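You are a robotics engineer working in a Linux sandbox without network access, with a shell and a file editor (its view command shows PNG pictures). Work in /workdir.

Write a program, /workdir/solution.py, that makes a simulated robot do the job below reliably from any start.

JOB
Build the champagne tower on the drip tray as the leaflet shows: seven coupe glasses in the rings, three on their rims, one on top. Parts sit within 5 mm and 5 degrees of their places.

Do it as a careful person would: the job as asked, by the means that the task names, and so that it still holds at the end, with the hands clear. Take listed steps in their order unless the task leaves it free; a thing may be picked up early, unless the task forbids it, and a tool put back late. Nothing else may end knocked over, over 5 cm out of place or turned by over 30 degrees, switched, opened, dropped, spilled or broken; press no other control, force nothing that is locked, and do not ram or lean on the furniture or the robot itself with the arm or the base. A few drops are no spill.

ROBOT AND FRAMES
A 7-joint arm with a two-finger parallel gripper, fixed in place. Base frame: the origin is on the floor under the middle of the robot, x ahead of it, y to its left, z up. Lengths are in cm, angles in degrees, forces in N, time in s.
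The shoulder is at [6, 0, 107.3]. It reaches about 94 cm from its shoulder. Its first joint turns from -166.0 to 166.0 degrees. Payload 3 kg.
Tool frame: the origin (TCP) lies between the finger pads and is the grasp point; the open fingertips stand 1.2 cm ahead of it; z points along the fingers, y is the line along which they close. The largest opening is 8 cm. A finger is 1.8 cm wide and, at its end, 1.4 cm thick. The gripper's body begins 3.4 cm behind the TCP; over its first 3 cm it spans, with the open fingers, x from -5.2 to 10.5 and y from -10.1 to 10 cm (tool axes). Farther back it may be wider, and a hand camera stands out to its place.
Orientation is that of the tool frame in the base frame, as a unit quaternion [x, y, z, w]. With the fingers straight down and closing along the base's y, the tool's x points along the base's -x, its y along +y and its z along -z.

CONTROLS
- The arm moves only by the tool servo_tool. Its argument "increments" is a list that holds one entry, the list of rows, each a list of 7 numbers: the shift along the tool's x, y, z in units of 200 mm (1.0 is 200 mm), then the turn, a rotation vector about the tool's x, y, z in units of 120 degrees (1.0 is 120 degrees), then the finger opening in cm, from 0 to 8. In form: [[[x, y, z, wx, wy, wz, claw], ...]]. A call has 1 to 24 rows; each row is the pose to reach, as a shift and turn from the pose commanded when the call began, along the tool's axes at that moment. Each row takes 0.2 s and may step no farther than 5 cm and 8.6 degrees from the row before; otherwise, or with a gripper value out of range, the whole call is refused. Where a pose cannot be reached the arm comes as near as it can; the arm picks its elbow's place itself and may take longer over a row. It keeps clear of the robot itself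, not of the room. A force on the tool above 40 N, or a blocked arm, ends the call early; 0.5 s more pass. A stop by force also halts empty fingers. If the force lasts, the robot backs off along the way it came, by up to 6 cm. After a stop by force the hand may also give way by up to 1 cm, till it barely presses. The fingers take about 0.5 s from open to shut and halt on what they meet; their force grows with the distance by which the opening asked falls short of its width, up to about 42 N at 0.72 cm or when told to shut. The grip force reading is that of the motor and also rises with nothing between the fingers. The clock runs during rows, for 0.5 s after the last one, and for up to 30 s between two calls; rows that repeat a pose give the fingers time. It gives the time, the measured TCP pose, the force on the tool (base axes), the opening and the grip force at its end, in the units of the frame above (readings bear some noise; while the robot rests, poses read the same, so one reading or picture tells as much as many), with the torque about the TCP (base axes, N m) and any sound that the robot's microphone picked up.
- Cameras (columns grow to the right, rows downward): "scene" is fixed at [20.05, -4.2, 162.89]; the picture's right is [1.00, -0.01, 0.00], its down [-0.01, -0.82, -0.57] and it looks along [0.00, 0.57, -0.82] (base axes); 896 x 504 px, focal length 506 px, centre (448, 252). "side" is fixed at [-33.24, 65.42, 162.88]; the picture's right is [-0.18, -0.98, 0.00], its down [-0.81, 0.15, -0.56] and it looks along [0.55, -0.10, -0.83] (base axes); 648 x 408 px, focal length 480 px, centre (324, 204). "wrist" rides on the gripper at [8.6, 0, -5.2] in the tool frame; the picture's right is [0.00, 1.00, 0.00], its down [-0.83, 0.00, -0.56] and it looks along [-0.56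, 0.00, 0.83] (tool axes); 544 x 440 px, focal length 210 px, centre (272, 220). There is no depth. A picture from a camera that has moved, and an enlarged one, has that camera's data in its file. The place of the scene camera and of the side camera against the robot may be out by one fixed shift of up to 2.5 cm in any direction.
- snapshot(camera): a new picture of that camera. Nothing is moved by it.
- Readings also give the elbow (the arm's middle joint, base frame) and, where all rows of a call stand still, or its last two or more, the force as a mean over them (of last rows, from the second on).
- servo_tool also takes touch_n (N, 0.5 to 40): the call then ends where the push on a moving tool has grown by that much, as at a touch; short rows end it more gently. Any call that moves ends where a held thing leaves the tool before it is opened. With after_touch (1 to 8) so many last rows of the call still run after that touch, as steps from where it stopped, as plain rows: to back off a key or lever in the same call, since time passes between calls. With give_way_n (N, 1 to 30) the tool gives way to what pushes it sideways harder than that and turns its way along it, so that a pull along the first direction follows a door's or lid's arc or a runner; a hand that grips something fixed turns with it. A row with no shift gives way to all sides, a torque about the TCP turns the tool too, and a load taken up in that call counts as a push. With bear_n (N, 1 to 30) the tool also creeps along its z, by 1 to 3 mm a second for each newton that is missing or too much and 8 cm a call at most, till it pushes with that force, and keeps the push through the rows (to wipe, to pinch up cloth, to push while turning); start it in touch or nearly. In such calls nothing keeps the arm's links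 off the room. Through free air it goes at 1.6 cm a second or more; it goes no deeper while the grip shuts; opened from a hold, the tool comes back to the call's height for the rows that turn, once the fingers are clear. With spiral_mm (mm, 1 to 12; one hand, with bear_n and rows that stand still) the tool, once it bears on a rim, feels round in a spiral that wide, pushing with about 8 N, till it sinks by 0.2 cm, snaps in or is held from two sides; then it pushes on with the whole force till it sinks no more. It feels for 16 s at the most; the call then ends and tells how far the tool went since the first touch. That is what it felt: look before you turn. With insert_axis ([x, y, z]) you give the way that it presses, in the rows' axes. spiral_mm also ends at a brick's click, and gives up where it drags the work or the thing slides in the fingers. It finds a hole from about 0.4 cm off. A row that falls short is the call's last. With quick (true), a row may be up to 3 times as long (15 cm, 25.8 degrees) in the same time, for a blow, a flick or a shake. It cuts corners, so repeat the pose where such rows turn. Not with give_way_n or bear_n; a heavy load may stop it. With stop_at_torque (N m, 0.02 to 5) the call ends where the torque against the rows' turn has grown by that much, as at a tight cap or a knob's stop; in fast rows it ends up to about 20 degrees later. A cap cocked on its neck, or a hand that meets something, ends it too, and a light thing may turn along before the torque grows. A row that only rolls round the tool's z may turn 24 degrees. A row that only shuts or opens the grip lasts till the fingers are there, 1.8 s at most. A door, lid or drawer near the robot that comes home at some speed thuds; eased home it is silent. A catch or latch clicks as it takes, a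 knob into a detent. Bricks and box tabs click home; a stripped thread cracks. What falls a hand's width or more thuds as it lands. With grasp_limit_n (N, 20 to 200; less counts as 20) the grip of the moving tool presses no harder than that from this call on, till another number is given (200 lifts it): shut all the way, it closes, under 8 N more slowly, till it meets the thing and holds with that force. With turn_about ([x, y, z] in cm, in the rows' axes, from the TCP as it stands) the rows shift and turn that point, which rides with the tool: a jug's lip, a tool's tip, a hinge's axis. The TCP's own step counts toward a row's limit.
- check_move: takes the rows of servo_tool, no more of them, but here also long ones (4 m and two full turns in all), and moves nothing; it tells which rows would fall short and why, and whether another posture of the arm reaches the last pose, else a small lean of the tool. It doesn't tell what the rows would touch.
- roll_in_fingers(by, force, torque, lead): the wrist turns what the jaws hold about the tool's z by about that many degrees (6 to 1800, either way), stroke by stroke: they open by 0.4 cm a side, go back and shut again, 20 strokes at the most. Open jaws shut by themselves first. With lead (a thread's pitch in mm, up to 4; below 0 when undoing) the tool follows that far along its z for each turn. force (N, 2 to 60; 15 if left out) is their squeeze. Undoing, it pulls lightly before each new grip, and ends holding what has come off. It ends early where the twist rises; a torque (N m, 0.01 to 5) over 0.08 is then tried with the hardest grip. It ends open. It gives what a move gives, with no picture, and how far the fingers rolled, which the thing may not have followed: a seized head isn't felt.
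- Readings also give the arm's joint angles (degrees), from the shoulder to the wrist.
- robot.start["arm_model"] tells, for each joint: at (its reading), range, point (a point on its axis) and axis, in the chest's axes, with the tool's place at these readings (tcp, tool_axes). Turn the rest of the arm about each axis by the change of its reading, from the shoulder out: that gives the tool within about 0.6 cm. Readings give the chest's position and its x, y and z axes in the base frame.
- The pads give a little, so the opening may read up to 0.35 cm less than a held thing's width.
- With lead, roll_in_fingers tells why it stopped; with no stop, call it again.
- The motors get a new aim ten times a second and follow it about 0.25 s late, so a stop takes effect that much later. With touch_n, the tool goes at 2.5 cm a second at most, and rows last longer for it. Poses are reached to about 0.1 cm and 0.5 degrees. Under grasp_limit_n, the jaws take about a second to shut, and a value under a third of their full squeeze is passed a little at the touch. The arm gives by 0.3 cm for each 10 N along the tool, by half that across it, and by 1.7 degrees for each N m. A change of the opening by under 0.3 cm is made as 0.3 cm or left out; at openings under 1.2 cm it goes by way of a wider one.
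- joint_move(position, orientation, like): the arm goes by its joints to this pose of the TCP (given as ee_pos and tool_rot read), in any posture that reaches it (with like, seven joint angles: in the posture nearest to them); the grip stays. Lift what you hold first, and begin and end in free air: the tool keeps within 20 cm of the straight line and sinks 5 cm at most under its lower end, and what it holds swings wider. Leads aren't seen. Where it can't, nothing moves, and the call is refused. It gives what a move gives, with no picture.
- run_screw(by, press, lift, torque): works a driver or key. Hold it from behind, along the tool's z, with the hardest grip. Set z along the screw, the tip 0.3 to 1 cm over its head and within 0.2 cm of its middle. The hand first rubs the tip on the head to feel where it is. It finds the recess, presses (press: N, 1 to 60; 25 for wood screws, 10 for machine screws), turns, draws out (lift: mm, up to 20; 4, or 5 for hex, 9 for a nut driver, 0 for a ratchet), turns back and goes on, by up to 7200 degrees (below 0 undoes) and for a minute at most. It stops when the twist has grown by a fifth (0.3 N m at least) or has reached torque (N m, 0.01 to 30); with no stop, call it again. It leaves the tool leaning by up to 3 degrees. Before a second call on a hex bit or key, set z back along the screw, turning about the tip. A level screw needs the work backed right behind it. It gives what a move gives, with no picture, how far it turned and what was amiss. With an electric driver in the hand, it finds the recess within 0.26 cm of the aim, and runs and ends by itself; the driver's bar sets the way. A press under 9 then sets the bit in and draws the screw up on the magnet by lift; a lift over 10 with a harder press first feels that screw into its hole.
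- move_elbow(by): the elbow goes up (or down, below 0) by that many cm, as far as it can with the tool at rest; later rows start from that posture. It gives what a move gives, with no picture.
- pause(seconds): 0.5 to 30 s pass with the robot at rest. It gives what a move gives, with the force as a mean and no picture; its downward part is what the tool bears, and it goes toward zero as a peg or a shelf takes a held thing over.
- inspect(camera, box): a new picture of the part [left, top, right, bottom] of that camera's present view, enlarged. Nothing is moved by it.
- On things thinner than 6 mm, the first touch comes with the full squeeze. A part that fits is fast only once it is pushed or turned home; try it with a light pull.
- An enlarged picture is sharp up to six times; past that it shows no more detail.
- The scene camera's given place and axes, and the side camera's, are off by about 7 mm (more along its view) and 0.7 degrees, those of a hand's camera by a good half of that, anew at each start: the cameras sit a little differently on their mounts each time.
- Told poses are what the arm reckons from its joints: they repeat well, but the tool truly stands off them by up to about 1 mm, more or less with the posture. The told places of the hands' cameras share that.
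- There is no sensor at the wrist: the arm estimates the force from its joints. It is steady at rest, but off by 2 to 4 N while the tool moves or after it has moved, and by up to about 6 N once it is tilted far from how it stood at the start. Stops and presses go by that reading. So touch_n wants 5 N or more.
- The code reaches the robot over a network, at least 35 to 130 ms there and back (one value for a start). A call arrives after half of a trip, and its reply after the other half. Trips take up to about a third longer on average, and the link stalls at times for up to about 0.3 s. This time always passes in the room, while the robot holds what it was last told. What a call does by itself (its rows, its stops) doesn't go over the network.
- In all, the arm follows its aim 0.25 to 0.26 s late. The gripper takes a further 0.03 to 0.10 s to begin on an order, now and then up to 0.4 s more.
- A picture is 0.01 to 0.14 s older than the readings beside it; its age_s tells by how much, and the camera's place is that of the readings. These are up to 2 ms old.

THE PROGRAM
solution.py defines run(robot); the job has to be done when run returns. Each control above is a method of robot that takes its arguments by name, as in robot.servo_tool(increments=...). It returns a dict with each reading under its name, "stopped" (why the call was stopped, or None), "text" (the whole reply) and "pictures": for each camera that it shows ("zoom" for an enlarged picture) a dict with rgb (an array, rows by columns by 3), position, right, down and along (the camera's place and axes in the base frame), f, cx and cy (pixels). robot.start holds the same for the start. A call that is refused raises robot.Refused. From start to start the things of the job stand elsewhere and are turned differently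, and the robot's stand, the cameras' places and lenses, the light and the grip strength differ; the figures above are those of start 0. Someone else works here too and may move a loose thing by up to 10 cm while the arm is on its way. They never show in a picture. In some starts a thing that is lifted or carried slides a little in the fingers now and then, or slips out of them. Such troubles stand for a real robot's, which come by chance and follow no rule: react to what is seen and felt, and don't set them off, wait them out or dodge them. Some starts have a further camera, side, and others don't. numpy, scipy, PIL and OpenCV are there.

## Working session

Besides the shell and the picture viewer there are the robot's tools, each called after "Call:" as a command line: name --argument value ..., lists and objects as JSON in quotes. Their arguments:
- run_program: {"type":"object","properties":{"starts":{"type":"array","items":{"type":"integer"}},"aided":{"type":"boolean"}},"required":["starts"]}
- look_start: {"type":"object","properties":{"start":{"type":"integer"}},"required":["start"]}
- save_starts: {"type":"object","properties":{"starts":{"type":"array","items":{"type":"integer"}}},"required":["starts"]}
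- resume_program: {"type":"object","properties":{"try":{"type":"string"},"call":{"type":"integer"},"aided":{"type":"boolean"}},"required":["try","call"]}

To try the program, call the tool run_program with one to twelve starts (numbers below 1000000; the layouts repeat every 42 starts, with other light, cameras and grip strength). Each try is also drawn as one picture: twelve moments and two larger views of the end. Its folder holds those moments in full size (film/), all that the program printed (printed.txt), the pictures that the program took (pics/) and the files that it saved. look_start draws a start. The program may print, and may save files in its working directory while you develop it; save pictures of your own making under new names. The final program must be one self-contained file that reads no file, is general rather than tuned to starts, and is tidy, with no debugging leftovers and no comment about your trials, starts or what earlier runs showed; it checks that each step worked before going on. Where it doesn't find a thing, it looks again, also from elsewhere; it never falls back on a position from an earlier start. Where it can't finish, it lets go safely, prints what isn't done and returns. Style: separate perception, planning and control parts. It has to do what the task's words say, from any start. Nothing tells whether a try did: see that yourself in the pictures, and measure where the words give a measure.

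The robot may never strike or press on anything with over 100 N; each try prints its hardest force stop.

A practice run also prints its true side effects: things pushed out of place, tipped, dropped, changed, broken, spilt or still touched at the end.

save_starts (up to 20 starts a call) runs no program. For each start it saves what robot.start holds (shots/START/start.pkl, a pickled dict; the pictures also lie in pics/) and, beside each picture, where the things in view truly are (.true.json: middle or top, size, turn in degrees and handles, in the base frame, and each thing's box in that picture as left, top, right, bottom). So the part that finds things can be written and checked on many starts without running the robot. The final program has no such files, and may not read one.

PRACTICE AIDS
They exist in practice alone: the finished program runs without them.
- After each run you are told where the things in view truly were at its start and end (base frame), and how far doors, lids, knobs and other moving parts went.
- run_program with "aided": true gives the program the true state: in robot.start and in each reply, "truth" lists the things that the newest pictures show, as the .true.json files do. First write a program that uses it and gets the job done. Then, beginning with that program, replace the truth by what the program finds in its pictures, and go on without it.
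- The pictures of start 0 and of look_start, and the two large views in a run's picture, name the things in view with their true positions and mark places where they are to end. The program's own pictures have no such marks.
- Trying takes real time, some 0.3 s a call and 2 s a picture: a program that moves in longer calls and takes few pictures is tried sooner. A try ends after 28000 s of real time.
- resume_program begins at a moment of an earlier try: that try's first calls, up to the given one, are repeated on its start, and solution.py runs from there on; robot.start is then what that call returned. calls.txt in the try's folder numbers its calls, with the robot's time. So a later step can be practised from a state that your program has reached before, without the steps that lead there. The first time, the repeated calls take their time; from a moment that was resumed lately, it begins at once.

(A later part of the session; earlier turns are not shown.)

```bash
cd /workdir && cat src/1_perception.py
```

```text
# ---------------------------------------------------------------------------------------------
# Perception
# ---------------------------------------------------------------------------------------------

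class View:
    """A picture with its camera. The mount is the camera's shift and turn from its told pose."""

    def __init__(self, picture, mount=None):
        self.rgb = np.asarray(picture["rgb"], np.float32)
        self.told_place = np.array(picture["position"], float)
        self.told_axes = np.column_stack([picture["right"], picture["down"], picture["along"]])
        self.focal = float(picture["f"])
        self.middle = np.array([picture["cx"], picture["cy"]], float)
        self.size = np.array(self.rgb.shape[1::-1])
        self.remount(np.zeros(6) if mount is None else mount)

    def remount(self, mount):
        self.place = self.told_place + self.told_axes @ mount[:3]
        self.axes = self.told_axes @ turn(mount[3:])

    def project(self, points):
        """Pixels of points, and the pixels that one cm covers there (NaN behind the camera)."""
        local = (points - self.place) @ self.axes
        scale = self.focal / np.where(local[..., 2] > 1.0, local[..., 2], np.nan)
        return self.middle + local[..., :2] * scale[..., None], scale

    def sample(self, image, points, outside=0.0):
        """The image's values at a two-dimensional array of points."""
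        pixels = np.nan_to_num(self.project(points)[0] - 0.5, nan=-9.0).astype(np.float32)
        return cv2.remap(image.astype(np.float32), np.clip(pixels, -9, 9999), None, cv2.INTER_LINEAR,
                         borderValue=outside)

    def box(self, points, border):
        """The part of the picture that holds the points."""
        pixels = self.project(points)[0].reshape(-1, 2)
        low = np.clip(np.nanmin(pixels, 0) - border, 0, self.size - 32)
        high = np.clip(np.nanmax(pixels, 0) + border, low + 32, self.size)
        return [int(v) for v in (*low, *high)]

    @property
    def green(self):
        return self.rgb[..., 1]

    @property
    def gold(self):
        return self.rgb[..., 1] - self.rgb[..., 2]

    @cached_property
    def teal(self):
        red, green, blue = np.moveaxis(cv2.GaussianBlur(self.rgb, (0, 0), 1.0) + 8, 2, 0)
        return np.log((green + blue) / (2 * red))

    @property
    def copper(self):
        red, green, blue = np.moveaxis(cv2.GaussianBlur(self.rgb, (0, 0), 0.8), 2, 0)
        redness = (red - green) / (red + 20)
        return (redness > 0.14) & (green - blue > -0.1 * (red - green)) & (green - blue < 0.9 * (red - green))


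def plane(centre, half, step):
    """A level square grid of points."""
    ticks = step * np.arange(-round(half / step), round(half / step) + 1)
    x, y = np.meshgrid(ticks, ticks, indexing="ij")
    return centre + np.dstack([x, y, np.zeros_like(x)])


def band(inner, outer, step):
    """A kernel that averages over a ring-shaped band."""
    radius = np.linalg.norm(plane(np.zeros(3), outer + step, step), axis=2)
    kernel = np.clip(np.minimum(radius - inner, outer - radius) / step + 0.5, 0, 1)
    return (kernel / kernel.sum()).astype(np.float32)


def average(image, kernel):
    return cv2.filter2D(image, -1, kernel, borderType=cv2.BORDER_CONSTANT)


def thin_lines(image, width):
    return cv2.morphologyEx(np.ascontiguousarray(image), cv2.MORPH_TOPHAT,
                            cv2.getStructuringElement(cv2.MORPH_ELLIPSE, (width, width)))


def circle(centre, radius, axis=UP, count=60):
    across = np.cross([0.0, 1.0, 0.0], axis)
    across /= np.linalg.norm(across)
    spokes = unit(np.arange(count) * 360.0 / count)
    return centre + radius * (spokes[:, :1] * across + spokes[:, 1:2] * np.cross(axis, across))


class Trace:
    """Where a picture shows the lines that are expected near some circles."""

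    def __init__(self, view, image, circles, reach, contrast):
        pixels, scale = view.project(circles)
        along = np.roll(pixels, -1, -2) - np.roll(pixels, 1, -2)
        normal = np.stack([along[..., 1], -along[..., 0]], -1)
        normal /= np.linalg.norm(normal, axis=-1, keepdims=True) + 1e-9
        pixels, normal, scale = pixels.reshape(-1, 2), normal.reshape(-1, 2), scale.ravel()
        offsets = np.linspace(-reach, reach, 41)
        spots = pixels[:, None] + (normal * scale[:, None])[:, None] * offsets[:, None] - 0.5
        spots = np.nan_to_num(spots, nan=-9.0)
        profiles = ndimage.map_coordinates(image, [spots[..., 1], spots[..., 0]], order=1, cval=np.nan)
        self.in_view = ~np.isnan(profiles).any(1)
        profiles = np.nan_to_num(profiles)
        index = np.arange(len(offsets))
        peak = profiles[:, 5:-5].argmax(1)[:, None] + 5
        top = np.take_along_axis(profiles, peak, 1)
        base = np.maximum(np.where(index < peak, profiles, np.inf).min(1),
                          np.where(index > peak, profiles, np.inf).min(1))[:, None]
        excess = profiles - (base + 0.3 * (top - base))
        run = np.cumsum(excess <= 0, 1)
        weight = np.clip(excess, 0, 0.2 * np.abs(top - base)) * (run == np.take_along_axis(run, peak, 1))
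        shift = weight @ offsets / (weight.sum(1) + 1e-9)
        self.view = view
        self.found = self.in_view & ((top - base)[:, 0] > contrast)
        self.pixels = (pixels + normal * (shift * scale)[:, None])[self.found]
        self.normal = (normal / scale[:, None])[self.found]

    def errors(self, circles):
        """How far, in cm across the line of sight, the circles lie from what was found."""
        pixels = self.view.project(circles)[0].reshape(-1, 2)[self.found]
        return np.nan_to_num(((pixels - self.pixels) * self.normal).sum(1), nan=5.0)

    def support(self, circles, within=0.08):
        """The share of the circles that the picture confirms."""
        return np.sum(np.abs(self.errors(circles)) < within) / len(self.found)


def solve(errors, start, scale):
    return least_squares(errors, start, loss="cauchy", f_scale=scale, max_nfev=30).x


def ring_circles(tray):
    return np.array([circle(c + RING_TOP * UP, RING_RADIUS) for c in tray.rings()])


def spot_tray(view, around, half, heights):
    """A rough place of the tray from its copper wall: (score, centre on the table)."""
    step, copper, best = 0.5, view.copper, (0.0, None)
    wall, outside, inside = band(11.2, 12.6, step), band(13.8, 15.5, step), band(0.0, 9.5, step)
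    for height in heights:
        grid = plane(np.array([around[0], around[1], height + 0.7 * TRAY_HEIGHT]), half, step)
        seen = view.sample(copper, grid)
        score = (average(seen, wall) - average(seen, outside)) * (average(seen, inside) < 0.6)
        cell = np.unravel_index(score.argmax(), score.shape)
        if score[cell] > best[0]:
            best = (float(score[cell]), np.array([*grid[cell][:2], height]))
    return best


def match_rings(view, centre, heights):
    """The best match of the seven rings near a rough centre, sought along the line of sight."""
    step, best = 0.15, (-1.0, None)
    lines = np.clip(thin_lines(view.green, 7) / 40, 0, 1)
    yaws = np.arange(0.0, 60.0, 1.5)
    shifts = np.rint(RING_PITCH * unit(yaws[:, None] + 60.0 * np.arange(6))[..., :2] / step).astype(int)
    kernel = band(RING_RADIUS - 0.2, RING_RADIUS + 0.2, step)
    for height in heights:
        middle = view.place + (centre - view.place) * (height - view.place[2]) / (centre[2] - view.place[2])
        grid = plane(middle + RING_TOP * UP, 14.0, step)
        fit = average(view.sample(lines, grid), kernel)
        low, high = len(grid) // 2 - 15, len(grid) // 2 + 16
        for yaw, ring_shifts in zip(yaws, shifts):
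            score = fit[low:high, low:high] + sum(fit[low + i:high + i, low + j:high + j] for i, j in ring_shifts)
            i, j = np.unravel_index(score.argmax(), score.shape)
            if score[i, j] > best[0]:
                best = (score[i, j], Tray(grid[low + i, low + j] - RING_TOP * UP, yaw))
    return best[1]


def fit_tray(views, guesses, mount=None, free_height=True):
    """Refine the tray from a guess for each view and, if a mount is given, the camera's mount with it.

    Gives the tray, the mount and the share of the rings that the views confirm.
    """
    def unpack(values):
        if mount is not None:
            for view in views:
                view.remount(values[4:])
        return ring_circles(Tray(values[:3], values[3]))

    def errors(values):
        circles = unpack(values)
        pull = [0.05 * values[4:], [0.0 if free_height else 30 * (values[2] - first.centre[2])]]
        return np.concatenate([trace.errors(circles) for trace in traces] + pull)

    first = guesses[0]
    values = np.concatenate([first.centre, [first.yaw], [] if mount is None else mount])
    expected = [ring_circles(Tray(guess.centre, first.yaw + wrap(guess.yaw - first.yaw, 60.0))) for guess in guesses]
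    for reach, scale in ((0.8, 0.3), (0.6, 0.1), (0.45, 0.04)):
        traces = [Trace(view, view.green, circles, reach, 18) for view, circles in zip(views, expected)]
        values = solve(errors, values, scale)
        expected = [unpack(values)] * len(views)
    return Tray(values[:3], values[3]), values[4:], np.mean([trace.support(expected[0]) for trace in traces])


def find_tray(view, around, half, heights):
    """The tray in a picture of the hand camera, or None."""
    _, centre = spot_tray(view, around, half, heights)
    if centre is None:
        return None
    free_height = len(heights) > 1
    tray = match_rings(view, centre, centre[2] + (np.arange(-3.0, 3.1, 0.6) if free_height else np.zeros(1)))
    tray, _, support = fit_tray([view], [tray], free_height=free_height)
    return tray if support > 0.45 else None


def tray_in_place(view, tray):
    circles = ring_circles(tray)
    trace = Trace(view, view.green, circles, 0.45, 18)
    return trace.support(circles, 0.2) > 0.38 * trace.in_view.mean()


def gold_circle(glass):
    return circle(glass.foot + GOLD_HEIGHT * glass.axis, GOLD_RADIUS, glass.axis)


def fit_standing(view, foot, reach=0.9):
    """Refine the place of a glass that stands upright at a known height: (foot, support)."""
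    def rim(values):
        return gold_circle(Glass(np.append(values, foot[2]), UP))

    values = np.array(foot[:2])
    for span, scale in ((reach, 0.2), (0.5, 0.05)):
        trace = Trace(view, view.gold, rim(values), span, 12)
        if trace.found.sum() < 10:
            return foot, 0.0
        values = solve(lambda v: trace.errors(rim(v)), values, scale)
    return np.append(values, foot[2]), trace.support(rim(values), 0.12)


def find_foot(view, glass):
    """The middle of the pale disc that shows near where the glass's foot is expected, or None."""
    step, half = 0.05, 16
    level = plane(FOOT_EDGE * UP, FOOT_RADIUS + 1.2, step)
    grid = glass.foot + level @ turn(np.degrees(np.cross(UP, glass.axis))).T
    image, corner = view.sample(view.green, grid), len(grid) // 2 - half

    def shade(radius, spoke):
        i, j = corner + np.rint(radius * spoke[:2] / step).astype(int)
        return image[i:i + 2 * half + 1, j:j + 2 * half + 1]

    rises = [np.min([shade(FOOT_RADIUS - inset, spoke) for inset in (0.08, 0.3, 0.55)], 0)
             - shade(FOOT_RADIUS + 0.08, spoke) for spoke in unit(np.arange(0.0, 360.0, 5.0))]
    votes = ndimage.gaussian_filter(np.clip(np.array(rises) / 30, 0, 1).mean(0), 0.7)
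    i, j = np.unravel_index(votes.argmax(), votes.shape)
    rival = np.where(np.hypot(*np.ogrid[-i:len(votes) - i, -j:len(votes) - j]) > 0.35 / step, votes, 0).max()
    return grid[corner + i, corner + j] if votes[i, j] > 1.3 * rival else None


def fit_glass(view, guess):
    """Place and tilt of a glass seen from close by, from its rim and its foot: (glass, support)."""
    def unpack(values):
        axis = turn([values[3], values[4], 0.0]) @ guess.axis
        return Glass(guess.top + values[:3] - GLASS_HEIGHT * axis, axis)

    def errors(values):
        glass = unpack(values)
        parts = [rim.errors(gold_circle(glass)), np.repeat(0.4 * values[:2], 20), 0.002 * values[3:]]
        if foot is not None:
            pixels, scale = view.project(np.array([glass.foot + FOOT_EDGE * glass.axis, foot]))
            parts.append(np.repeat(0.5 * (pixels[0] - pixels[1]) / scale[0], 60))
        return np.concatenate(parts)

    values, foot = np.zeros(5), None
    for scale in (0.15, 0.1, 0.05):
        rim = Trace(view, view.gold, gold_circle(unpack(values)), 0.5, 15)
        if rim.found.sum() < 20:
            return guess, 0.0
        values = solve(errors, values, scale)
        foot = find_foot(view, unpack(values))
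    return unpack(values), rim.support(gold_circle(unpack(values)), 0.1)


def see_glass(view, guess):
    """A glass that stands near the guess, seen from close by, or None."""
    foot, support = fit_standing(view, guess)
    tilted, tilted_support = fit_glass(view, Glass(foot, UP))
    if tilted.tilt > 1.5 and tilted_support > 0.45:
        return tilted
    return Glass(foot, UP) if support > 0.45 else None


def follow_held(view, guess, hinge):
    """A held glass, which may have sunk in the fingers or swung about the hinge: (glass, support)."""
    fits = [fit_glass(view, guess)]
    if fits[0][1] < 0.6:
        axes = [turn(angle * hinge) @ guess.axis for angle in (0, 8, -8, 16, -16, 25, -25)]
        fits += [fit_glass(view, Glass(guess.top - drop * UP - GLASS_HEIGHT * axis, axis))
                 for axis in axes for drop in (0.0, 0.5, 1.0, 1.5)]
    return max(fits, key=lambda fit: fit[1] + 0.1 * (fit is fits[0]))


def find_glasses(view, around, half):
    """The glasses that stand upright at the height of the point around: [(foot, support)]."""
    step = 0.25
    lines = np.clip((thin_lines(cv2.GaussianBlur(view.gold, (0, 0), 0.6), 9) - 6) / 14, 0, 1)
    grid = plane(around + GOLD_HEIGHT * UP, half, step)
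    seen = view.sample(lines, grid)
    score = average(cv2.dilate(seen, np.ones((2, 2))), band(GOLD_RADIUS - 0.15, GOLD_RADIUS + 0.15, step))
    score -= average(seen, band(1.5, GOLD_RADIUS - 0.9, step))
    peaks = (score > 0.3) & (score == ndimage.maximum_filter(score, 21))
    found = []
    for centre in grid[peaks][np.argsort(-score[peaks])][:20]:
        foot, support = fit_standing(view, centre - GOLD_HEIGHT * UP)
        if support > 0.5 and all(level_distance(foot, other) > 6 for other, _ in found):
            found.append((foot, support))
    return found


def table_colour(views, tray):
    """The bluish green of the table top beside the tray."""
    around = np.array([circle(tray.centre, TRAY_RADIUS + gap) for gap in (2.0, 3.0, 4.0)])
    return float(np.nanpercentile([view.sample(view.teal, around, np.nan) for view in views], 60))


def bare_table(view, colour):
    return cv2.erode((np.abs(view.teal - colour - 0.03) < 0.11).astype(np.uint8), np.ones((3, 3)))


def find_leaflet(views, tray, colour):
    """The leaflet near the tray: a patch of table that no picture shows bare, with paper over it."""
    step, best = 0.5, (0.45, None)
    grid = plane(tray.centre, 55.0, step)
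    bare = np.max([view.sample(bare_table(view, colour), grid) for view in views], 0)
    along, back = np.meshgrid(np.arange(-40, 40.1, step), np.arange(TRAY_RADIUS - 3, 40, step), indexing="ij")
    width, margin, depth = round(LEAFLET_WIDTH / step), 4, 12
    for yaw in np.arange(0.0, 360.0, 1.0):
        cells = (along[..., None] * unit(yaw - 90.0) + back[..., None] * unit(yaw) + 55.0) / step
        sums = cv2.integral(ndimage.map_coordinates(bare, [cells[..., 0], cells[..., 1]], order=1))

        def mean(left, right, near, far):
            i, j = np.ogrid[margin:len(sums) - width - margin, margin:sums.shape[1] - depth]
            total = sums[i + right, j + far] - sums[i + left, j + far] - sums[i + right, j + near] + sums[i + left, j + near]
            return total / (right - left) / (far - near)

        sides = mean(-margin, 0, 0, depth) + mean(width, width + margin, 0, depth)
        score = 0.6 * mean(0, width, -margin, 0) + 0.2 * sides - 2 * mean(0, width, 0, depth)
        i, j = np.unravel_index(score.argmax(), score.shape)
        if score[i, j] > best[0]:
            edge = (along[i + margin, 0] + LEAFLET_WIDTH / 2) * unit(yaw - 90.0) + back[0, j + margin] * unit(yaw)
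            best = (score[i, j], Leaflet(tray.centre + edge, yaw))
    return best[1]


def table_edges(bare, leaflet):
    """The straight edges of the table from its bare points: (direction to the wall, near depth, far depth)."""
    ticks, best = np.arange(-70.0, 40.1, 0.25), (0.0, None)
    for normal in unit(leaflet.yaw + np.arange(-10.0, 10.1, 0.5)):
        counts = np.histogram((bare - leaflet.edge) @ normal, ticks)[0].astype(float)
        rise = ndimage.gaussian_filter1d(counts, 4.0, order=1)
        if rise.max() > best[0]:
            far = np.where(np.abs(ticks[1:] - LEAFLET_DEPTH - 6.0) < 6.0, rise, np.inf).argmin()
            best = (rise.max(), (normal, *(leaflet.edge @ normal + ticks[[rise.argmax(), far]])))
    return best[1]


def map_room(views, tray, leaflet, feet, colour):
    """Which 1 cm cells over the table are taken by things other than glasses.

    A cell is free once a picture shows the bare table behind it. Of the other cells those count
    that stand on a patch which is never seen bare, or join one and hide the table from several views.
    The wall begins at the table's far edge, and room is left for what hangs on it.
    """
    grid, levels = plane(tray.centre, ROOM_HALF, 1.0), np.arange(5.0, TALLEST + 0.5)
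    masks = [bare_table(view, colour) for view in views]
    fingers = ndimage.binary_dilation(~np.any(masks, 0), iterations=9)
    masks = [np.where(fingers, 0.5, mask) for mask in masks]
    bare = ndimage.binary_opening(np.max([view.sample(mask, grid) for view, mask in zip(views, masks)], 0) > 0.9)
    normal, near, far = table_edges(grid[bare], leaflet)
    bare &= (grid @ normal > near) & (grid @ normal < far)
    free, hiding = np.zeros((2, *bare.shape, len(levels)), int)
    for view, mask in zip(views, masks):
        height = view.place[2] - tray.centre[2]
        for index, level in enumerate(levels[levels < height - 1]):
            seen = view.sample(mask, grid + level * UP, np.nan)
            behind = view.place + (grid - view.place) * height / (height - level) - grid[0, 0]
            free[..., index] += seen > 0.9
            hiding[..., index] += (seen < 0.1) & ndimage.map_coordinates(bare, [behind[..., 0], behind[..., 1]], order=0)
    along, back = np.abs((grid - leaflet.edge) @ unit(leaflet.yaw - 90.0)), (grid - leaflet.edge) @ unit(leaflet.yaw)
    known = (along < LEAFLET_WIDTH / 2 + 3) & (back > -3) & (back < LEAFLET_DEPTH)
    known |= (level_distance(grid, tray.centre) < TRAY_RADIUS + 2) | (grid @ normal < near + 1.0)
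    for foot in feet:
        known |= level_distance(grid, foot) < GLASS_RADIUS + 1.2
    standing = (free == 0) & ndimage.binary_opening(~bare & ~known)[..., None]
    solid = ndimage.binary_propagation(standing, mask=standing | (free == 0) & (hiding >= 3) & ~known[..., None])
    paper = np.clip((back + 0.5) * LEAFLET_SLOPE, 0, LEAFLET_HEIGHT) * (along < LEAFLET_WIDTH / 2 + 0.5)
    heights = np.maximum(np.where(solid, levels + 0.5, 0.0).max(2), paper * (back < LEAFLET_DEPTH))
    z = np.arange(ROOM_HEIGHT)
    return (z <= heights[..., None]) | ((grid @ normal)[..., None] > far - HANGING_DEPTH * (z > HANGING_ABOVE))


def gather_glasses(views, tray):
    """The feet of the glasses on the table that at least two views agree on."""
    sightings = [(np.linalg.norm(view.place - foot) / support, foot) for view in views
                 for foot, support in find_glasses(view, tray.centre, 60.0) if off_tray(foot, tray)]
    groups = []
    for _, foot in sorted(sightings, key=lambda pair: pair[0]):
        group = next((group for group in groups if level_distance(foot, group[0]) < 2.0), None)
        if group is None:
            groups.append([foot])
        else:
            group.append(foot)
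    return [np.median(group[:3], 0) for group in groups if len(group) > 1]


def agreed_foot(views, guess, votes):
    """The foot of a glass near the guess if so many views agree on it, else None."""
    feet = [foot for foot, support in (fit_standing(view, guess) for view in views) if support > 0.4]
    agreeing = [foot for foot in feet if level_distance(foot, np.median(feet, 0)) < 0.3]
    return np.mean(agreeing, 0) if len(agreeing) >= votes else None


def off_tray(foot, tray):
    return level_distance(foot, tray.centre) > TRAY_RADIUS + 2.0


def follow_glasses(view, feet, around, tray):
    """The feet once more, with those that have been moved near a point put where the picture shows them."""
    seen = [foot for foot, support in find_glasses(view, around, 24.0) if support > 0.6 and off_tray(foot, tray)]
    feet = list(feet)
    for new in seen:
        if all(level_distance(new, foot) > 1.0 for foot in feet):
            gone = [foot for foot in feet if level_distance(new, foot) < 13.0
                    and fit_standing(view, foot, 0.6)[1] < 0.35]
            if gone:
                feet = without(feet, min(gone, key=lambda foot: level_distance(new, foot)))
            feet = without(feet, new) + [new]
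    return feet
```

```bash
cd /workdir && cat src/2_poses.py src/3a_kin.py src/3b_plan.py
```

```text
# ---------------------------------------------------------------------------------------------
# Planning: poses and ways
# ---------------------------------------------------------------------------------------------

def pointing_down(yaw):
    """Axes of the tool with the fingers straight down and the camera's side at this heading."""
    return np.column_stack([unit(yaw), unit(yaw - 90.0), -UP])


@dataclass(frozen=True, eq=False)
class Pose:
    place: np.ndarray
    axes: np.ndarray

    def shifted(self, shift):
        return Pose(self.place + shift, self.axes)

    def at_height(self, z):
        return Pose(np.array([*self.place[:2], z]), self.axes)


class Ways:
    """Ways that swing about the shoulder and never turn the wrist across its stop."""

    WRIST_STOP = 45.0       # heading of the camera's side against the arm that the wrist can't pass

    def __init__(self, shoulder):
        self.shoulder = shoulder

    def wrist_turn(self, yaw, swing):
        return (yaw - swing - self.WRIST_STOP) % 360 + self.WRIST_STOP

    def numbers(self, pose):
        """Heading and distance from the shoulder, height, wrist turn, and the tool's lean."""
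        pivot = np.cross(-UP, pose.axes[:, 2])
        lean = turn(pivot / (np.linalg.norm(pivot) + 1e-12) * np.degrees(np.arccos(min(1.0, -pose.axes[2, 2]))))
        yaw, swing = heading(lean.T @ pose.axes[:, 0]), heading(pose.place - self.shoulder)
        return np.array([swing, level_distance(pose.place, self.shoulder), pose.place[2], self.wrist_turn(yaw, swing),
                         *turn_vector(pointing_down(yaw).T @ pose.axes)])

    def pose(self, numbers):
        swing, distance, z, wrist = numbers[:4]
        place = np.array([*(self.shoulder + distance * unit(swing))[:2], z])
        return Pose(place, pointing_down(swing + wrist) @ turn(numbers[4:]))

    def between(self, start, goal, shares):
        a, b = self.numbers(start), self.numbers(goal)
        return [self.pose(a + (b - a) * share) for share in shares]

    def steps(self, start, goal, shift, angle):
        """How many even steps of at most this shift and angle the way takes."""
        poses = self.between(start, goal, np.linspace(0, 1, 5))
        return 4 * max(max(np.linalg.norm(b.place - a.place) / shift,
                           np.linalg.norm(turn_vector(a.axes.T @ b.axes)) / angle) for a, b in zip(poses, poses[1:]))

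    def sample(self, start, goal, shift, angle):
        count = max(1, int(np.ceil(self.steps(start, goal, shift, angle))))
        return self.between(start, goal, np.arange(1, count + 1) / count)



class Kinematics:
    """The arm's joints for many poses at once."""

    SPARE = np.array([4.0, 6.0, 6.0, 3.5, 10.0, 8.0, 12.0])     # kept from the joints' ends
    LEAST_BEND = 35.0

    def __init__(self, start):
        model = start["arm_model"]
        chest, origin = np.array(start["chest axes"], float).T, np.array(start["chest position"], float)
        self.home = np.array(model["at"], float)
        self.points = origin + np.array(model["point"]) @ chest.T
        self.axes = np.array(model["axis"]) @ chest.T
        self.axes /= np.linalg.norm(self.axes, axis=1, keepdims=True)
        self.tool = Pose(origin + chest @ model["tcp"], chest @ np.array(model["tool_axes"]).T)
        self.low, self.high = np.array(model["range"], float).T + [self.SPARE, -self.SPARE]
        self.low[3] = self.LEAST_BEND
        self.shoulder = self.points[0]
        self.ways = Ways(self.shoulder)

    def forward(self, joints):
        """Points and axes of the joints, and place and axes of the tool."""
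        rotation, shift = np.tile(np.eye(3), (len(joints), 1, 1)), np.zeros((len(joints), 3))
        points, axes = [], []
        for point, axis, angle in zip(self.points, self.axes, (joints - self.home).T):
            points.append(rotation @ point + shift)
            axes.append(rotation @ axis)
            rotation = rotation @ turn(angle[:, None] * axis)
            shift = points[-1] - rotation @ point
        return np.stack(points, 1), np.stack(axes, 1), rotation @ self.tool.place + shift, rotation @ self.tool.axes

    def inverse(self, poses):
        """Joint angles with the elbow up, and whether they reach each pose with some travel to spare."""
        places, axes = np.array([pose.place for pose in poses]), np.array([pose.axes for pose in poses])
        swing = heading(places - self.shoulder)
        wrist = self.ways.wrist_turn(heading(axes[:, :, 1]) + 90.0, swing)
        joints = np.tile([0.0, 15.0, 0.0, 115.0, 0.0, 55.0, 0.0], (len(places), 1))
        joints[:, 0], joints[:, 6] = swing, 180.0 - wrist
        moving = [0, 1, 3, 4, 5, 6]
        for _ in range(12):
            points, spins, place, tool_axes = self.forward(joints)
            twist = np.radians(turn_vector(axes @ tool_axes.transpose(0, 2, 1)))
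            miss = np.hstack([places - place, 20 * twist])
            slopes = np.dstack([np.cross(spins, place[:, None] - points), 20 * spins])[:, moving]
            step = np.degrees(np.linalg.solve(slopes @ slopes.transpose(0, 2, 1) + 2 * np.eye(6),
                                              slopes @ miss[..., None])[..., 0])
            joints[:, moving] += step / np.maximum(1.0, np.abs(step).max(1, keepdims=True) / 25)
        inside = np.all((joints > self.low) & (joints < self.high), 1)
        return joints, inside & (np.linalg.norm(miss, axis=1) < 0.2)


# ---------------------------------------------------------------------------------------------
# Planning: grips, clearances and transfers
# ---------------------------------------------------------------------------------------------

@dataclass(frozen=True)
class Grip:
    """A hold from above: across the bowl (side 0), or with the bowl's wall between the fingers."""
    side: int
    lean: float             # of the tool, about the line along which the fingers close

    @property
    def opening(self):
        return 2.4 if self.side else 8.0

    @property
    def closing(self):
        return 0.0 if self.side else 6.0

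    @property
    def cost(self):
        return 0.4 * abs(self.side) + 0.006 * abs(self.lean) + 0.02 * max(0.0, abs(self.lean) - 35.0)

    def holds(self, width):
        return 0.08 < width < 0.8 if self.side else 6.6 < width < 7.5

    def pose(self, foot, yaw):
        """A tool that leans far stays short of the glass's middle, which keeps the palm off the rim."""
        flat, short = pointing_down(yaw), max(0.0, abs(self.lean) - 30.0) / 35.0
        place = foot + (GLASS_HEIGHT - (0.5 if self.side else 0.8)) * UP + self.side * WALL_RADIUS * flat[:, 1]
        place = place + short * (UP - np.sign(self.lean) * flat[:, 0])
        return Pose(place, flat @ turn([self.side * WALL_FLARE, 0.0, 0.0]) @ turn([0.0, self.lean, 0.0]))


GRIPS = [Grip(0, lean) for lean in (0, 12, -12, 24, 35, 44, 52)] + [Grip(1, 0), Grip(-1, 0)]
YAWS = np.arange(0.0, 360.0, 5.0)


@dataclass(frozen=True, eq=False)
class Transfer:
    source: np.ndarray
    target: np.ndarray
    grip: Grip
    pick_yaw: float
    place_yaw: float


@dataclass(frozen=True, eq=False)
class Held:
    """A glass in the fingers, as it was at one pose of the tool."""
    glass: Glass
    pose: Pose

    def at(self, pose):
        rotation = pose.axes @ self.pose.axes.T
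        return Glass(pose.place + rotation @ (self.glass.foot - self.pose.place), rotation @ self.glass.axis)


def box_points(low, high):
    """Points on the faces of a box."""
    ticks = [np.linspace(a, b, int((b - a) / 2.2) + 2) for a, b in zip(low, high)]
    points = np.stack(np.meshgrid(*ticks), -1).reshape(-1, 3)
    return points[np.any((points == low) | (points == high), 1)]


def finger_points(opening):
    return np.array([[x, side * (opening / 2 + share * thickness), z] for x in (-0.9, 0.0, 0.9) for side in (-1, 1)
                     for share in (0, 1) for z, thickness in ((1.2, 1.4), (-0.8, 1.8), (-3.0, 2.5))])


def glass_gap(points, feet):
    """The distance of points from the nearest glass."""
    gap = np.full(points.shape[:-1], 99.0)
    for foot in feet:
        out, above = level_distance(points, foot) - GLASS_RADIUS, points[..., 2] - foot[2] - GLASS_HEIGHT
        gap = np.minimum(gap, np.hypot(np.maximum(out, 0), np.maximum(above, 0)) + np.minimum(np.maximum(out, above), 0))
    return gap


class Space:
    """Rates poses by how clear the arm stays: below 0 is too close, 1 is at ease."""

    HAND = np.vstack([box_points((-2.3, -10.3, -10.0), (2.3, 10.3, -3.4)),
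                      box_points((-5.2, -3.3, -10.0), (10.5, 3.3, -3.4))])
    BASE_RADIUS = 9.0

    def __init__(self, kinematics, tray, room):
        self.kinematics = kinematics
        grid = plane(tray.centre, ROOM_HALF, 1.0)
        self.origin = grid[0, 0]
        base = level_distance(grid, kinematics.shoulder)[..., None] < self.BASE_RADIUS
        base = base & (tray.centre[2] + np.arange(ROOM_HEIGHT) < kinematics.shoulder[2] + self.BASE_RADIUS)
        self.gaps = ndimage.distance_transform_edt(~(room | base)) - 0.5

    def room_gap(self, points):
        return ndimage.map_coordinates(self.gaps, np.moveaxis(points - self.origin, -1, 0), order=1, mode="nearest")

    def arm_balls(self, joints):
        """Balls that cover the wrist and the forearm: middles and radii."""
        points, axes, _, tool_axes = self.kinematics.forward(joints)
        elbow, wrist, flange = points[:, 3], points[:, 4], points[:, 6]
        balls = [(flange - length * tool_axes[:, :, 2], 5.0) for length in (3, 8, 13)]
        balls += [(wrist + length * axes[:, 5], 5.5) for length in (-1.5, 3.5)]
        balls += [(wrist + share * (elbow - wrist) + aside * axes[:, 5], 6.0)
                  for share, aside in ((0.15, 4.0), (0.3, 3.0), (0.45, 0.0), (0.6, 0.0), (0.8, 0.0), (1.0, 0.0))]
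        return np.stack([middle for middle, _ in balls], 1), np.array([radius for _, radius in balls])

    def ease(self, poses, opening, feet, load=None):
        """The load is what the hand carries, as points in the tool's frame."""
        joints, reached = self.kinematics.inverse(poses)
        ease = np.full(len(poses), -9.0)
        if not reached.any():
            return ease
        _, _, places, axes = self.kinematics.forward(joints[reached])
        parts = [(finger_points(opening), 0.6), (self.HAND, 0.8)] + ([] if load is None else [(load, 1.5)])
        parts = [(places[:, None] + points @ axes.transpose(0, 2, 1), 0.0, least) for points, least in parts]
        parts.append((*self.arm_balls(joints[reached]), 1.5))
        ease[reached] = np.min([np.minimum(glass_gap(points, feet) - radii - least,
                                           (self.room_gap(points) - radii - 0.3) / 3.7).min(1)
                                for points, radii, least in parts], 0)
        return np.minimum(ease, np.clip((joints[:, 3] - Kinematics.LEAST_BEND) / 20.0, 0.0, 1.0))


def seating(pose, glass, target):
    """The pose that stands the glass, held so at the given pose, upright on the target."""
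    pivot = np.cross(glass.axis, UP)
    righting = turn(np.degrees(pivot)) if glass.tilt > 1.5 else np.eye(3)
    return Pose(target + righting @ (pose.place - glass.foot), righting @ pose.axes)


def overhead_pose(kinematics, point):
    """A pose from which the hand camera looks straight down from the point, or from as near it as it gets."""
    swing, wanted = heading(point - kinematics.shoulder), level_distance(point, kinematics.shoulder) - 4.0
    poses = [kinematics.ways.pose(np.array([swing, distance, point[2], 350.0, 0.0, 35.0, 0.0]))
             for distance in sorted(np.arange(20.0, 90.0, 2.0), key=lambda distance: abs(distance - wanted))]
    joints, reached = kinematics.inverse(poses)
    return poses[np.argmax(reached & (joints[:, 1] > -60) & (joints[:, 3] > 56))]


class Planner:
    """Chooses the order of the places, and for each one a glass, a grip and a way."""

    def __init__(self, space, tray, leaflet, shunned):
        """Poses near the shunned ones, at which something went wrong, are the last to be chosen."""
        self.space, self.tray, self.leaflet, self.shunned = space, tray, leaflet, shunned
        self.ways = space.kinematics.ways

    def slots(self):
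        """The tower's places in the leaflet's order. The outer rings end where the hand has most room."""
        centre, *outer = self.tray.rings() + TRAY_FLOOR * UP
        last = np.argmin([self.costs(ring, [centre, *outer]).min() + 0.01 * ring @ unit(self.leaflet.yaw)
                          for ring in outer])
        front = self.leaflet.yaw + 180.0
        front += wrap(self.tray.yaw + 30.0 - front, 60.0)
        second = centre + GLASS_HEIGHT * UP + RING_PITCH / np.sqrt(3) * unit(front + np.array([120.0, 240.0, 0.0]))
        return [centre, *outer[last + 1:], *outer[:last + 1], *second, centre + 2 * GLASS_HEIGHT * UP]

    def wrist_turns(self, foot):
        return self.ways.wrist_turn(YAWS, heading(foot - self.ways.shoulder))

    def costs(self, foot, feet, grips=GRIPS):
        """What it costs to hold a glass at this place, for each grip and yaw; infinite where it can't be done."""
        rows, off_middle = [], np.abs(self.wrist_turns(foot) - Ways.WRIST_STOP - 180.0)
        for grip in grips:
            poses = [grip.pose(foot, yaw) for yaw in YAWS]
            ease = self.space.ease(poses, grip.opening, without(feet, foot))
            cost = grip.cost + (1 - ease) ** 2 + 0.1 * (1 - ease) / np.maximum(ease, 0.01)
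            for bad in self.shunned:
                if np.linalg.norm(bad.place - poses[0].place) < 2 * GLASS_RADIUS:
                    twists = turn_vector(bad.axes.T @ np.array([pose.axes for pose in poses]))
                    cost += np.clip(1.5 - np.linalg.norm(twists, axis=1) / 40.0, 0.0, None)
            rows.append(np.where((ease > 0) & (off_middle < 162.0), cost + 0.001 * off_middle, np.inf))
        return np.array(rows)

    def route(self, start, goal, opening, feet, heights, load=None):
        """The upper corners of the first roomy way that rises, swings over and sinks, or else of the roomiest."""
        best, enough = (0.0, None), min(0.35, 0.8 * self.space.ease([start, goal], opening, []).min())
        for z in heights[heights >= goal.place[2]]:
            up, over = start.at_height(z), goal.at_height(z)
            shafts = self.ways.sample(start, up, 3.0, 10.0) + self.ways.sample(goal, over, 3.0, 10.0)
            ease = min(self.space.ease(shafts, opening, []).min() + 0.1,
                       self.space.ease([up, *self.ways.sample(up, over, 2.0, 8.0)], opening, feet, load).min())
            if ease > best[0]:
                best = (ease, (up, over))
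            if ease > max(enough, 0.0):
                break
        return best[1]

    def empty_route(self, start, goal, feet):
        heights = self.tray.centre[2] + np.array([34.0, 38.0, 30.0, 26.0, 22.0, 18.0, 15.0])
        return self.route(start, goal, 8.0, feet, heights)

    def loaded_route(self, start, goal, grip, glass, feet):
        """The lowest clear way for the glass that the hand holds at the start."""
        outline = np.vstack([circle(glass.foot + height * glass.axis, radius, glass.axis, 12)
                             for height, radius in ((0.0, FOOT_RADIUS), (0.0, 1.0), (6.0, 3.3), (GLASS_HEIGHT, GLASS_RADIUS))])
        heights = max(start.place[2], goal.place[2]) + np.arange(3.0, 34.0, 2.0)
        return self.route(start, goal, grip.opening, feet, heights, (outline - start.place) @ start.axes)

    def best_transfer(self, sources, targets, feet):
        """The cheapest transfer between (place, costs) pairs that has a clear way, or None."""
        choices = []
        for source, pick_costs in sources:
            for target, place_costs in targets:
                twist = np.abs(self.wrist_turns(source)[:, None] - self.wrist_turns(target))
                total = pick_costs[:, :, None] + place_costs[:, None, :] + 0.002 * twist
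                for grip, costs in zip(GRIPS, total):
                    i, j = np.unravel_index(costs.argmin(), costs.shape)
                    if np.isfinite(costs[i, j]):
                        choices.append((costs[i, j], Transfer(source, target, grip, YAWS[i], YAWS[j])))
        for _, choice in sorted(choices, key=lambda pair: pair[0])[:12]:
            start, goal = choice.grip.pose(choice.source, choice.pick_yaw), choice.grip.pose(choice.target, choice.place_yaw)
            if self.loaded_route(start, goal, choice.grip, Glass(choice.source, UP), without(feet, choice.source)):
                return choice
        return None

    def next_transfer(self, slot, loose, built, spots):
        """Awkward glasses go first, while the tower is low: to the slot, or else to a free spot on the table.

        While they can't be taken, the glasses near them go first.
        """
        feet = loose + built
        sources = [(foot, self.costs(foot, feet)) for foot in loose]
        direct = [(slot, self.costs(slot, feet))]
        astray = [(foot, costs) for foot, costs in sources if np.linalg.norm(foot - slot) < GLASS_RADIUS]
        if astray:
            return self.best_transfer(astray, direct, feet)
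        awkward = [(foot, costs) for foot, costs in sources if self.is_awkward(foot)]
        blocking = [(foot, costs + 0.04 * min((level_distance(foot, other) for other, _ in awkward), default=0.0))
                    for foot, costs in sources]
        handy = [(spot, self.costs(spot, feet)) for spot in spots
                 if awkward and not self.is_awkward(spot) and glass_gap(spot, feet) > GLASS_RADIUS + 1.0]
        return (self.best_transfer(awkward, direct, feet) or self.best_transfer(awkward, handy, feet)
                or self.best_transfer(blocking, direct, feet))

    def is_awkward(self, foot):
        """Whether the upright hand is ill at ease at this place, whichever way it turns."""
        return self.costs(foot, [], GRIPS[:1]).min() > 0.45
```

```bash
cd /workdir && cat src/4_control.py dev/hook.py dev/sum.py build.sh dev/load.py
```

```text
# ---------------------------------------------------------------------------------------------
# Control
# ---------------------------------------------------------------------------------------------

class Arm:
    """Moves the tool through poses and keeps track of the pose that is commanded."""

    ROWS = 24
    GRIP_FORCE = 22.0
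    TOUCH_FORCE = 6.0

    def __init__(self, robot, kinematics):
        self.robot, self.kinematics, self.ways = robot, kinematics, kinematics.ways
        self.reading = robot.start
        self.aim = self.pose
        self.opening = 8.0

    @property
    def pose(self):
        return Pose(np.array(self.reading["ee_pos"], float), Rotation.from_quat(self.reading["tool_rot"]).as_matrix())

    @property
    def width(self):
        return float(self.reading["grip_width"])

    def rows(self, poses):
        return [[[*map(float, self.aim.axes.T @ (pose.place - self.aim.place) / 20.0),
                  *map(float, turn_vector(self.aim.axes.T @ pose.axes) / 120.0), float(self.opening)]
                 for pose in poses]]

    def send(self, poses, **options):
        """One call. Tells whether it ran to its end."""
        self.reading = self.robot.servo_tool(increments=self.rows(poses), **options)
        pose, goal = self.pose, poses[-1]
        miss, twist = pose.place - goal.place, turn_vector(goal.axes.T @ pose.axes)
        arrived = not self.reading["stopped"] and np.linalg.norm(miss) < 1.0 and np.linalg.norm(twist) < 4.0
        self.aim = Pose(goal.place + 0.3 * miss, goal.axes @ turn(0.3 * twist)) if arrived else pose
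        return arrived

    def eased(self, start, goal, speed):
        """Runs of rows from start to goal, each of which begins and ends gently."""
        steps = self.ways.steps(start, goal, 4.5 * speed, 7.8 * speed)
        parts = int(steps // (self.ROWS - 3)) + 1
        count = int(np.ceil(steps / parts + 1.6)) if steps > 0.3 else 1
        pace = np.minimum(1.0, 0.4 * np.minimum(np.arange(count, 0, -1), np.arange(1, count + 1)))
        return [self.ways.between(start, goal, (part + np.cumsum(pace) / pace.sum()) / parts) for part in range(parts)]

    def move(self, *goals, speed=1.0):
        """Go through the goals in free air."""
        calls = [[]]
        for start, goal in zip((self.aim, *goals), goals):
            for run in self.eased(start, goal, speed):
                if len(calls[-1]) + len(run) > self.ROWS:
                    calls.append([])
                calls[-1] += run
        if len(calls[-1]) < self.ROWS:
            calls[-1].append(goals[-1])
        way = [self.aim]
        for call in calls:
            way += call
            if not self.send(call):
                reason = self.reading["stopped"] or "out of reach"
                self.back_off(way)
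                raise Trouble(f"the arm stopped on its way ({reason})")

    def back_off(self, way):
        """Return a little along a way that was cut short."""
        reached = np.argmin([self.ways.steps(self.aim, pose, 4.5, 7.8) for pose in way])
        self.send(self.ways.sample(self.aim, way[max(0, reached - 2)], 1.0, 3.0)[:self.ROWS])

    def can_reach(self, goal):
        """Whether the way to the goal is clear of the robot's own frame."""
        way = self.ways.between(self.aim, goal, np.arange(1, 13) / 12)
        return "every row is in reach" in self.robot.check_move(increments=self.rows(way))["text"]

    def rise_to(self, z):
        """Go straight up to this height, or as far as the arm gets."""
        poses = [self.aim.at_height(height) for height in np.arange(z, self.aim.place[2], -2.0)]
        if poses and (reached := self.kinematics.inverse(poses)[1]).any():
            self.move(poses[reached.argmax()], speed=0.7)

    def feel(self, goal, step):
        """Go slowly to the goal and stop at a touch. Tells whether the goal was reached."""
        count = int(np.clip(np.ceil(np.linalg.norm(goal.place - self.aim.place) / step), 1, self.ROWS))
        return self.send(self.ways.between(self.aim, goal, np.arange(1, count + 1) / count),
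                         touch_n=self.TOUCH_FORCE)

    def set_fingers(self, opening):
        self.opening = opening
        self.send([self.aim] * 3, grasp_limit_n=self.GRIP_FORCE)

    def raise_elbow(self):
        """Return to the posture that the plans count on. The tool has to be in free air."""
        (joints,), (reached,) = self.kinematics.inverse([self.aim])
        planned, present = self.kinematics.forward(np.array([joints, self.reading["joint angles"]]))[0]
        elbow_drift, wrist_drift = np.linalg.norm(planned - present, axis=1)[3:5]
        if reached and (elbow_drift > 8.0 or wrist_drift > 1.2):
            try:
                self.reading = self.robot.joint_move(
                    position=self.aim.place.tolist(), like=joints.tolist(),
                    orientation=Rotation.from_matrix(self.aim.axes).as_quat().tolist())
            except self.robot.Refused:
                self.reading = self.robot.move_elbow(by=20.0)
            self.aim = self.pose


# ======== dev hook ========
import pickle as _pk, time as _tm, traceback as _tb
np.set_printoptions(precision=2,suppress=True,linewidth=250)
_LOG=[]; _OUT=open('dev.txt','w'); _S={'n':0,'truth':[]}
def _p(*a): print(f"[{_S['n']}]",*a,file=_OUT,flush=True)
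class _Spy:
    def __init__(s,r): s._r=r; s.start=r.start; s.Refused=r.Refused
    def __getattr__(s,name):
        f=getattr(s._r,name)
        def g(**k):
            _S['n']+=1
            try: r=f(**k)
            except s._r.Refused as e: _p('REFUSED',name,e); raise
            if r.get('truth'): _S['truth']=r['truth']
            if 'ee_pos' in r: _S['r']=r
            _LOG.append((_S['n'],name,{a:b for a,b in k.items()},{a:b for a,b in r.items() if a!='pictures'}))
            if r.get('stopped') and 'as much as was asked' not in r['stopped']: _p('stop:',r['stopped'][:150],r.get('ee_pos'),r.get('wrist_force'),r.get('grip_width'))
            if name in('joint_move','move_elbow'): _p(name,r['joint angles'])
            for l in r['text'].split('\n'):
                if any(w in l.lower() for w in('sound','heard','thud','short','microphone')): _p('check:' if name=='check_move' else 'text:',l[:200])
            return r
        return g
def _near(p):
    G=[t for t in _S['truth'] if t['name']=='coupe glass']
    if not G: return ''
    t=min(G,key=lambda t:np.linalg.norm(np.array(t['centre'])-p)); return f"err {p-np.array(t['centre'])} tilt {t['tilt']}"
def _wrap(cls,name,after):
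    f=getattr(cls,name)
    def g(s,*a,**k):
        try: r=f(s,*a,**k)
        except Trouble as e: _p('TROUBLE in',name,e); raise
        after(s,r,*a); return r
    setattr(cls,name,g)
def _sv(s,r,*a):
    _p('tray',s.tray.centre,'%.1f'%s.tray.yaw,'mount',s.surveyor.mount,'leaflet',s.planner.leaflet.edge,s.planner.leaflet.yaw,len(s.loose),'loose',len(s.built),'built')
    _S['survey']=_S.get('survey') or dict(tray=(s.tray.centre,s.tray.yaw),mount=s.surveyor.mount,loose=list(s.loose),leaflet=(s.planner.leaflet.edge,s.planner.leaflet.yaw),heights=_S.get('H'),n=_S['n'])
_mh=map_room
def map_room(*a): R=_mh(*a); _S['H']=np.packbits(R); return R
_wrap(Builder,'take_stock',_sv)
def _nt(s,T,slot,loose,built,*a):
    if T is None: return
    P=[T.grip.pose(T.source,T.pick_yaw),T.grip.pose(T.target,T.place_yaw)]
    _p('PLAN',len(built),'slot' if T.target is slot else 'STAGE',T.grip,T.source,'r%.0f'%level_distance(T.source,s.ways.shoulder),'->',T.target,'psi',np.array([s.ways.numbers(p)[3] for p in P]).round(),'ease',s.space.ease(P,T.grip.opening,without(loose+built,T.source)))
_wrap(Planner,'next_transfer',_nt)
_ct=Surveyor.study_tower
def _st(s,tray): _S['tv']=_ct(s,tray); return _S['tv']
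Surveyor.study_tower=_st
def _cht(s,r):
    _p('TOWER',sorted(s.built),'astray',r,'tray',[tray_in_place(v,s.tray) for v in _S['tv']])
    _p('   sup',' '.join('%d:'%i+'/'.join('%.0f'%(100*fit_standing(v,sl)[1]) for v in _S['tv']) for i,sl in enumerate(s.slots)))
    _p('   off',np.array([level_distance(f,s.slots[i]) for i,f in sorted(s.built.items())]))
_wrap(Builder,'check_tower',_cht)
_wrap(Builder,'approach',lambda s,r:_p('  see','MOVED' if r is None else f'{r.foot-s.transfer.source} tilt {r.tilt:.1f} {_near(r.foot+4.4*r.axis)}'))
_wrap(Builder,'pick',lambda s,r,g:_p('  grip',s.arm.width,s.arm.reading['grasp_force'],s.arm.reading['joint angles']))
_fg=follow_held
def follow_held(view,guess,h):
    g,sup=_fg(view,guess,h); _p('  held d',g.foot-guess.foot,'tilt %.1f sup %.2f'%(g.tilt,sup),_near(g.foot+4.4*g.axis),'w',_S['r']['grip_width']); return g,sup
_wrap(Builder,'place',lambda s,r,t,y:_p('  placed off',r.foot-t,'%.1f'%r.tilt,'target',_near(t+4.4*UP)))
_wrap(Builder,'touch_down',lambda s,r,seat:_p('  touch',r,'%.2f'%(s.arm.pose.place[2]-seat.place[2]),s.arm.reading['wrist_force']))
_run=run
def run(robot):
    t=_tm.time()
    try: _run(_Spy(robot))
    except Exception: _p(_tb.format_exc()); raise
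    finally:
        _p('real %.0f s'%(_tm.time()-t)); _pk.dump(dict(log=_LOG,survey=_S.get('survey'),start={a:b for a,b in robot.start.items() if a!='pictures'}),open('log.pkl','wb'))
"""short account of runs: python dev/sum.py 012"""
import sys,glob,re,pickle,numpy as np
np.set_printoptions(precision=2,suppress=True)
for d in sorted(glob.glob(f'/workdir/runs/{sys.argv[1]}_*'),key=lambda d:int(d.split('start')[1])):
    try: T=open(d+'/dev.txt').read().split('\n')
    except: print(d,'no log'); continue
    vec=lambda l,k:np.array(re.search(k+r' \[([^\]]*)\]',l).group(1).split(),float)
    off=[np.linalg.norm(vec(l,'placed off')) for l in T if 'placed off' in l]
    err=[np.linalg.norm(vec(l,'err')[:2]) for l in T if 'placed off' in l and 'err' in l]
    tz=[float(l.split()[3]) for l in T if '  touch' in l]
    print(d.split('/')[-1],open(d+'/printed.txt').read().strip().split('\n')[-1][:90],'| off %.2f true %.2f touch %.2f..%.2f'%(max(off,default=0),max(err,default=0),min(tz,default=0),max(tz,default=0)),T[-2])
    for l in T:
        odd=any(w in l for w in('TROUBLE','MOVED','STAGE','stop:','text:','Error','touch False'))
        if '  held' in l: odd=np.linalg.norm(vec(l,'held d'))>0.25 or float(l.split('sup ')[1][:4])<0.5
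        if 'placed off' in l: odd=np.linalg.norm(vec(l,'placed off'))>0.2
        if odd: print('    ',l[:190])
#!/bin/bash
cd /workdir; cat src/*.py > dev/lib.py
if [ "$1" = final ]; then cp dev/lib.py solution.py; else cat dev/lib.py dev/hook.py > solution.py; fi
python -m pyflakes solution.py 2>/dev/null; python -c "import ast;ast.parse(open('solution.py').read())"; wc -l solution.py
import json,glob,cv2,pickle,numpy as np
def pic(f):
    d=json.load(open(f[:-4]+'.json')); d=dict(d); d['rgb']=cv2.imread(f)[...,::-1].copy(); return d
def pics(run,cam='wrist'): return sorted(glob.glob(f'/workdir/runs/{run}/pics/*_{cam}.png'),key=lambda f:int(f.split('/')[-1].split('_')[0]))
def log(run): return pickle.load(open(f'/workdir/runs/{run}/log.pkl','rb'))

def looks(run):
    """(call number, picture file, reply) of the wrist snapshots"""
    L=log(run); E=[(n,r) for n,name,k,r in L['log'] if name=='snapshot' and k['camera']=='wrist']; F=pics(run)[1:]
    assert len(E)==len(F),(len(E),len(F))
    return [(n,f,r) for (n,r),f in zip(E,F)]
def survey_views(run):
    from lib import View
    S=log(run)['survey']; return [View(pic(f),S['mount']) for n,f,r in looks(run) if n<=S['n']]
```

```bash
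cd /workdir && python dev/sum.py 014; ls runs; ls runs/014*start24/ runs/014*start24/film; cat mont.py; cat runs/014*start24/printed.txt
```

```text
014_start3 The tower stands. | off 0.23 true 0.20 touch -0.15..0.09 [328] real 430 s
     [315]   placed off [-0.22 -0.06  0.  ] 0.0 target err [ 0.2  -0.04  0.02] tilt 0
014_start6 The tower stands. | off 0.14 true 0.25 touch -0.08..0.06 [325] real 409 s
014_start9 The tower stands. | off 0.13 true 0.13 touch -0.07..0.07 [315] real 398 s
014_start15 The tower stands. | off 0.15 true 0.15 touch -0.06..0.10 [457] real 508 s
     [103]   held d [-0.09 -0.29  0.13] tilt 1.8 sup 0.58 err [-0.07  0.11  0.07] tilt 2 w 7.11
     [200] stop: stopped in row 5: the held thing left the tool; the commanded pose is now the measured one [39.11, 46.11, 90.9] [0.9, 0.7, 0.1] 0.0
     [201] TROUBLE in place the arm stopped on its way (stopped in row 5: the held thing left the tool; the commanded pose is now the measured one)
014_start24 The tower stands. | off 0.11 true 0.16 touch -0.06..0.10 [615] real 621 s
     [137] stop: stopped in row 5: the held thing left the tool; the commanded pose is now the measured one [12.15, 69.71, 89.07] [1.2, 0.6, -1.3] 6.01
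     [138] TROUBLE in place the arm stopped on its way (stopped in row 5: the held thing left the tool; the commanded pose is now the measured one)
     [426] stop: stopped in row 5: the held thing left the tool; the commanded pose is now the measured one [50.22, 41.49, 91.2] [2.5, 0.8, -0.5] 6.01
     [427] TROUBLE in place the arm stopped on its way (stopped in row 5: the held thing left the tool; the commanded pose is now the measured one)
     [505] TROUBLE in place the tray is not where it was
014_start27 The tower stands. | off 0.14 true 0.17 touch -0.15..0.07 [389] real 477 s
     [150] TROUBLE in approach a glass is not where it was
     [339]   touch False -0.09 [-0.2, -1.6, 4.2]
014_start32 The tower stands. | off 0.14 true 0.29 touch -0.06..0.06 [332] real 424 s
     [179]   see MOVED
014_start37 The tower stands. | off 0.13 true 0.19 touch -0.07..0.07 [328] real 434 s
     [176]   see MOVED
002_start1
004_start4
005_start4
006_start4
007_start4
008_start15
008_start27
008_start3
008_start7
009_start0
009_start20
009_start24
009_start4
009_start6
009_start8
010_start0
010_start4
011_start0
011_start4
012_start0
012_start20
012_start4
012_start6
013_start0
013_start3
013_start4
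013_start6
014_start15
014_start24
014_start27
014_start3
014_start32
014_start37
014_start6
014_start9
runs/014_start24/:
calls.txt
dev.txt
film
film.png
log.pkl
pics
printed.txt
solution.py

runs/014_start24/film:
00_0s.png
01_30s.png
02_67s.png
03_97s.png
04_137s.png
05_192s.png
06_268s.png
07_383s.png
08_528s.png
09_619s.png
10_728s.png
11_824s.png
import sys, cv2, numpy as np
def montage(files,out,cols,w=None):
    ims=[cv2.imread(f) if isinstance(f,str) else f for f in files]
    if w: ims=[cv2.resize(i,(w,int(i.shape[0]*w/i.shape[1])),interpolation=cv2.INTER_AREA if w<i.shape[1] else cv2.INTER_CUBIC) for i in ims]
    H=max(i.shape[0] for i in ims); W=max(i.shape[1] for i in ims)
    rows=(len(ims)+cols-1)//cols
    M=np.zeros((rows*H,cols*W,3),np.uint8)
    for k,i in enumerate(ims): M[k//cols*H:k//cols*H+i.shape[0],k%cols*W:k%cols*W+i.shape[1]]=i
    cv2.imwrite(out,M)
if __name__=='__main__':
    montage(sys.argv[4:],sys.argv[1],int(sys.argv[2]),int(sys.argv[3]) or None)
Looking round again: the arm stopped on its way (stopped in row 5: the held thing left the tool; the commanded pose is now the measured one).
Looking round again: the arm stopped on its way (stopped in row 5: the held thing left the tool; the commanded pose is now the measured one).
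Looking round again: the tray is not where it was.
The tower stands.
```

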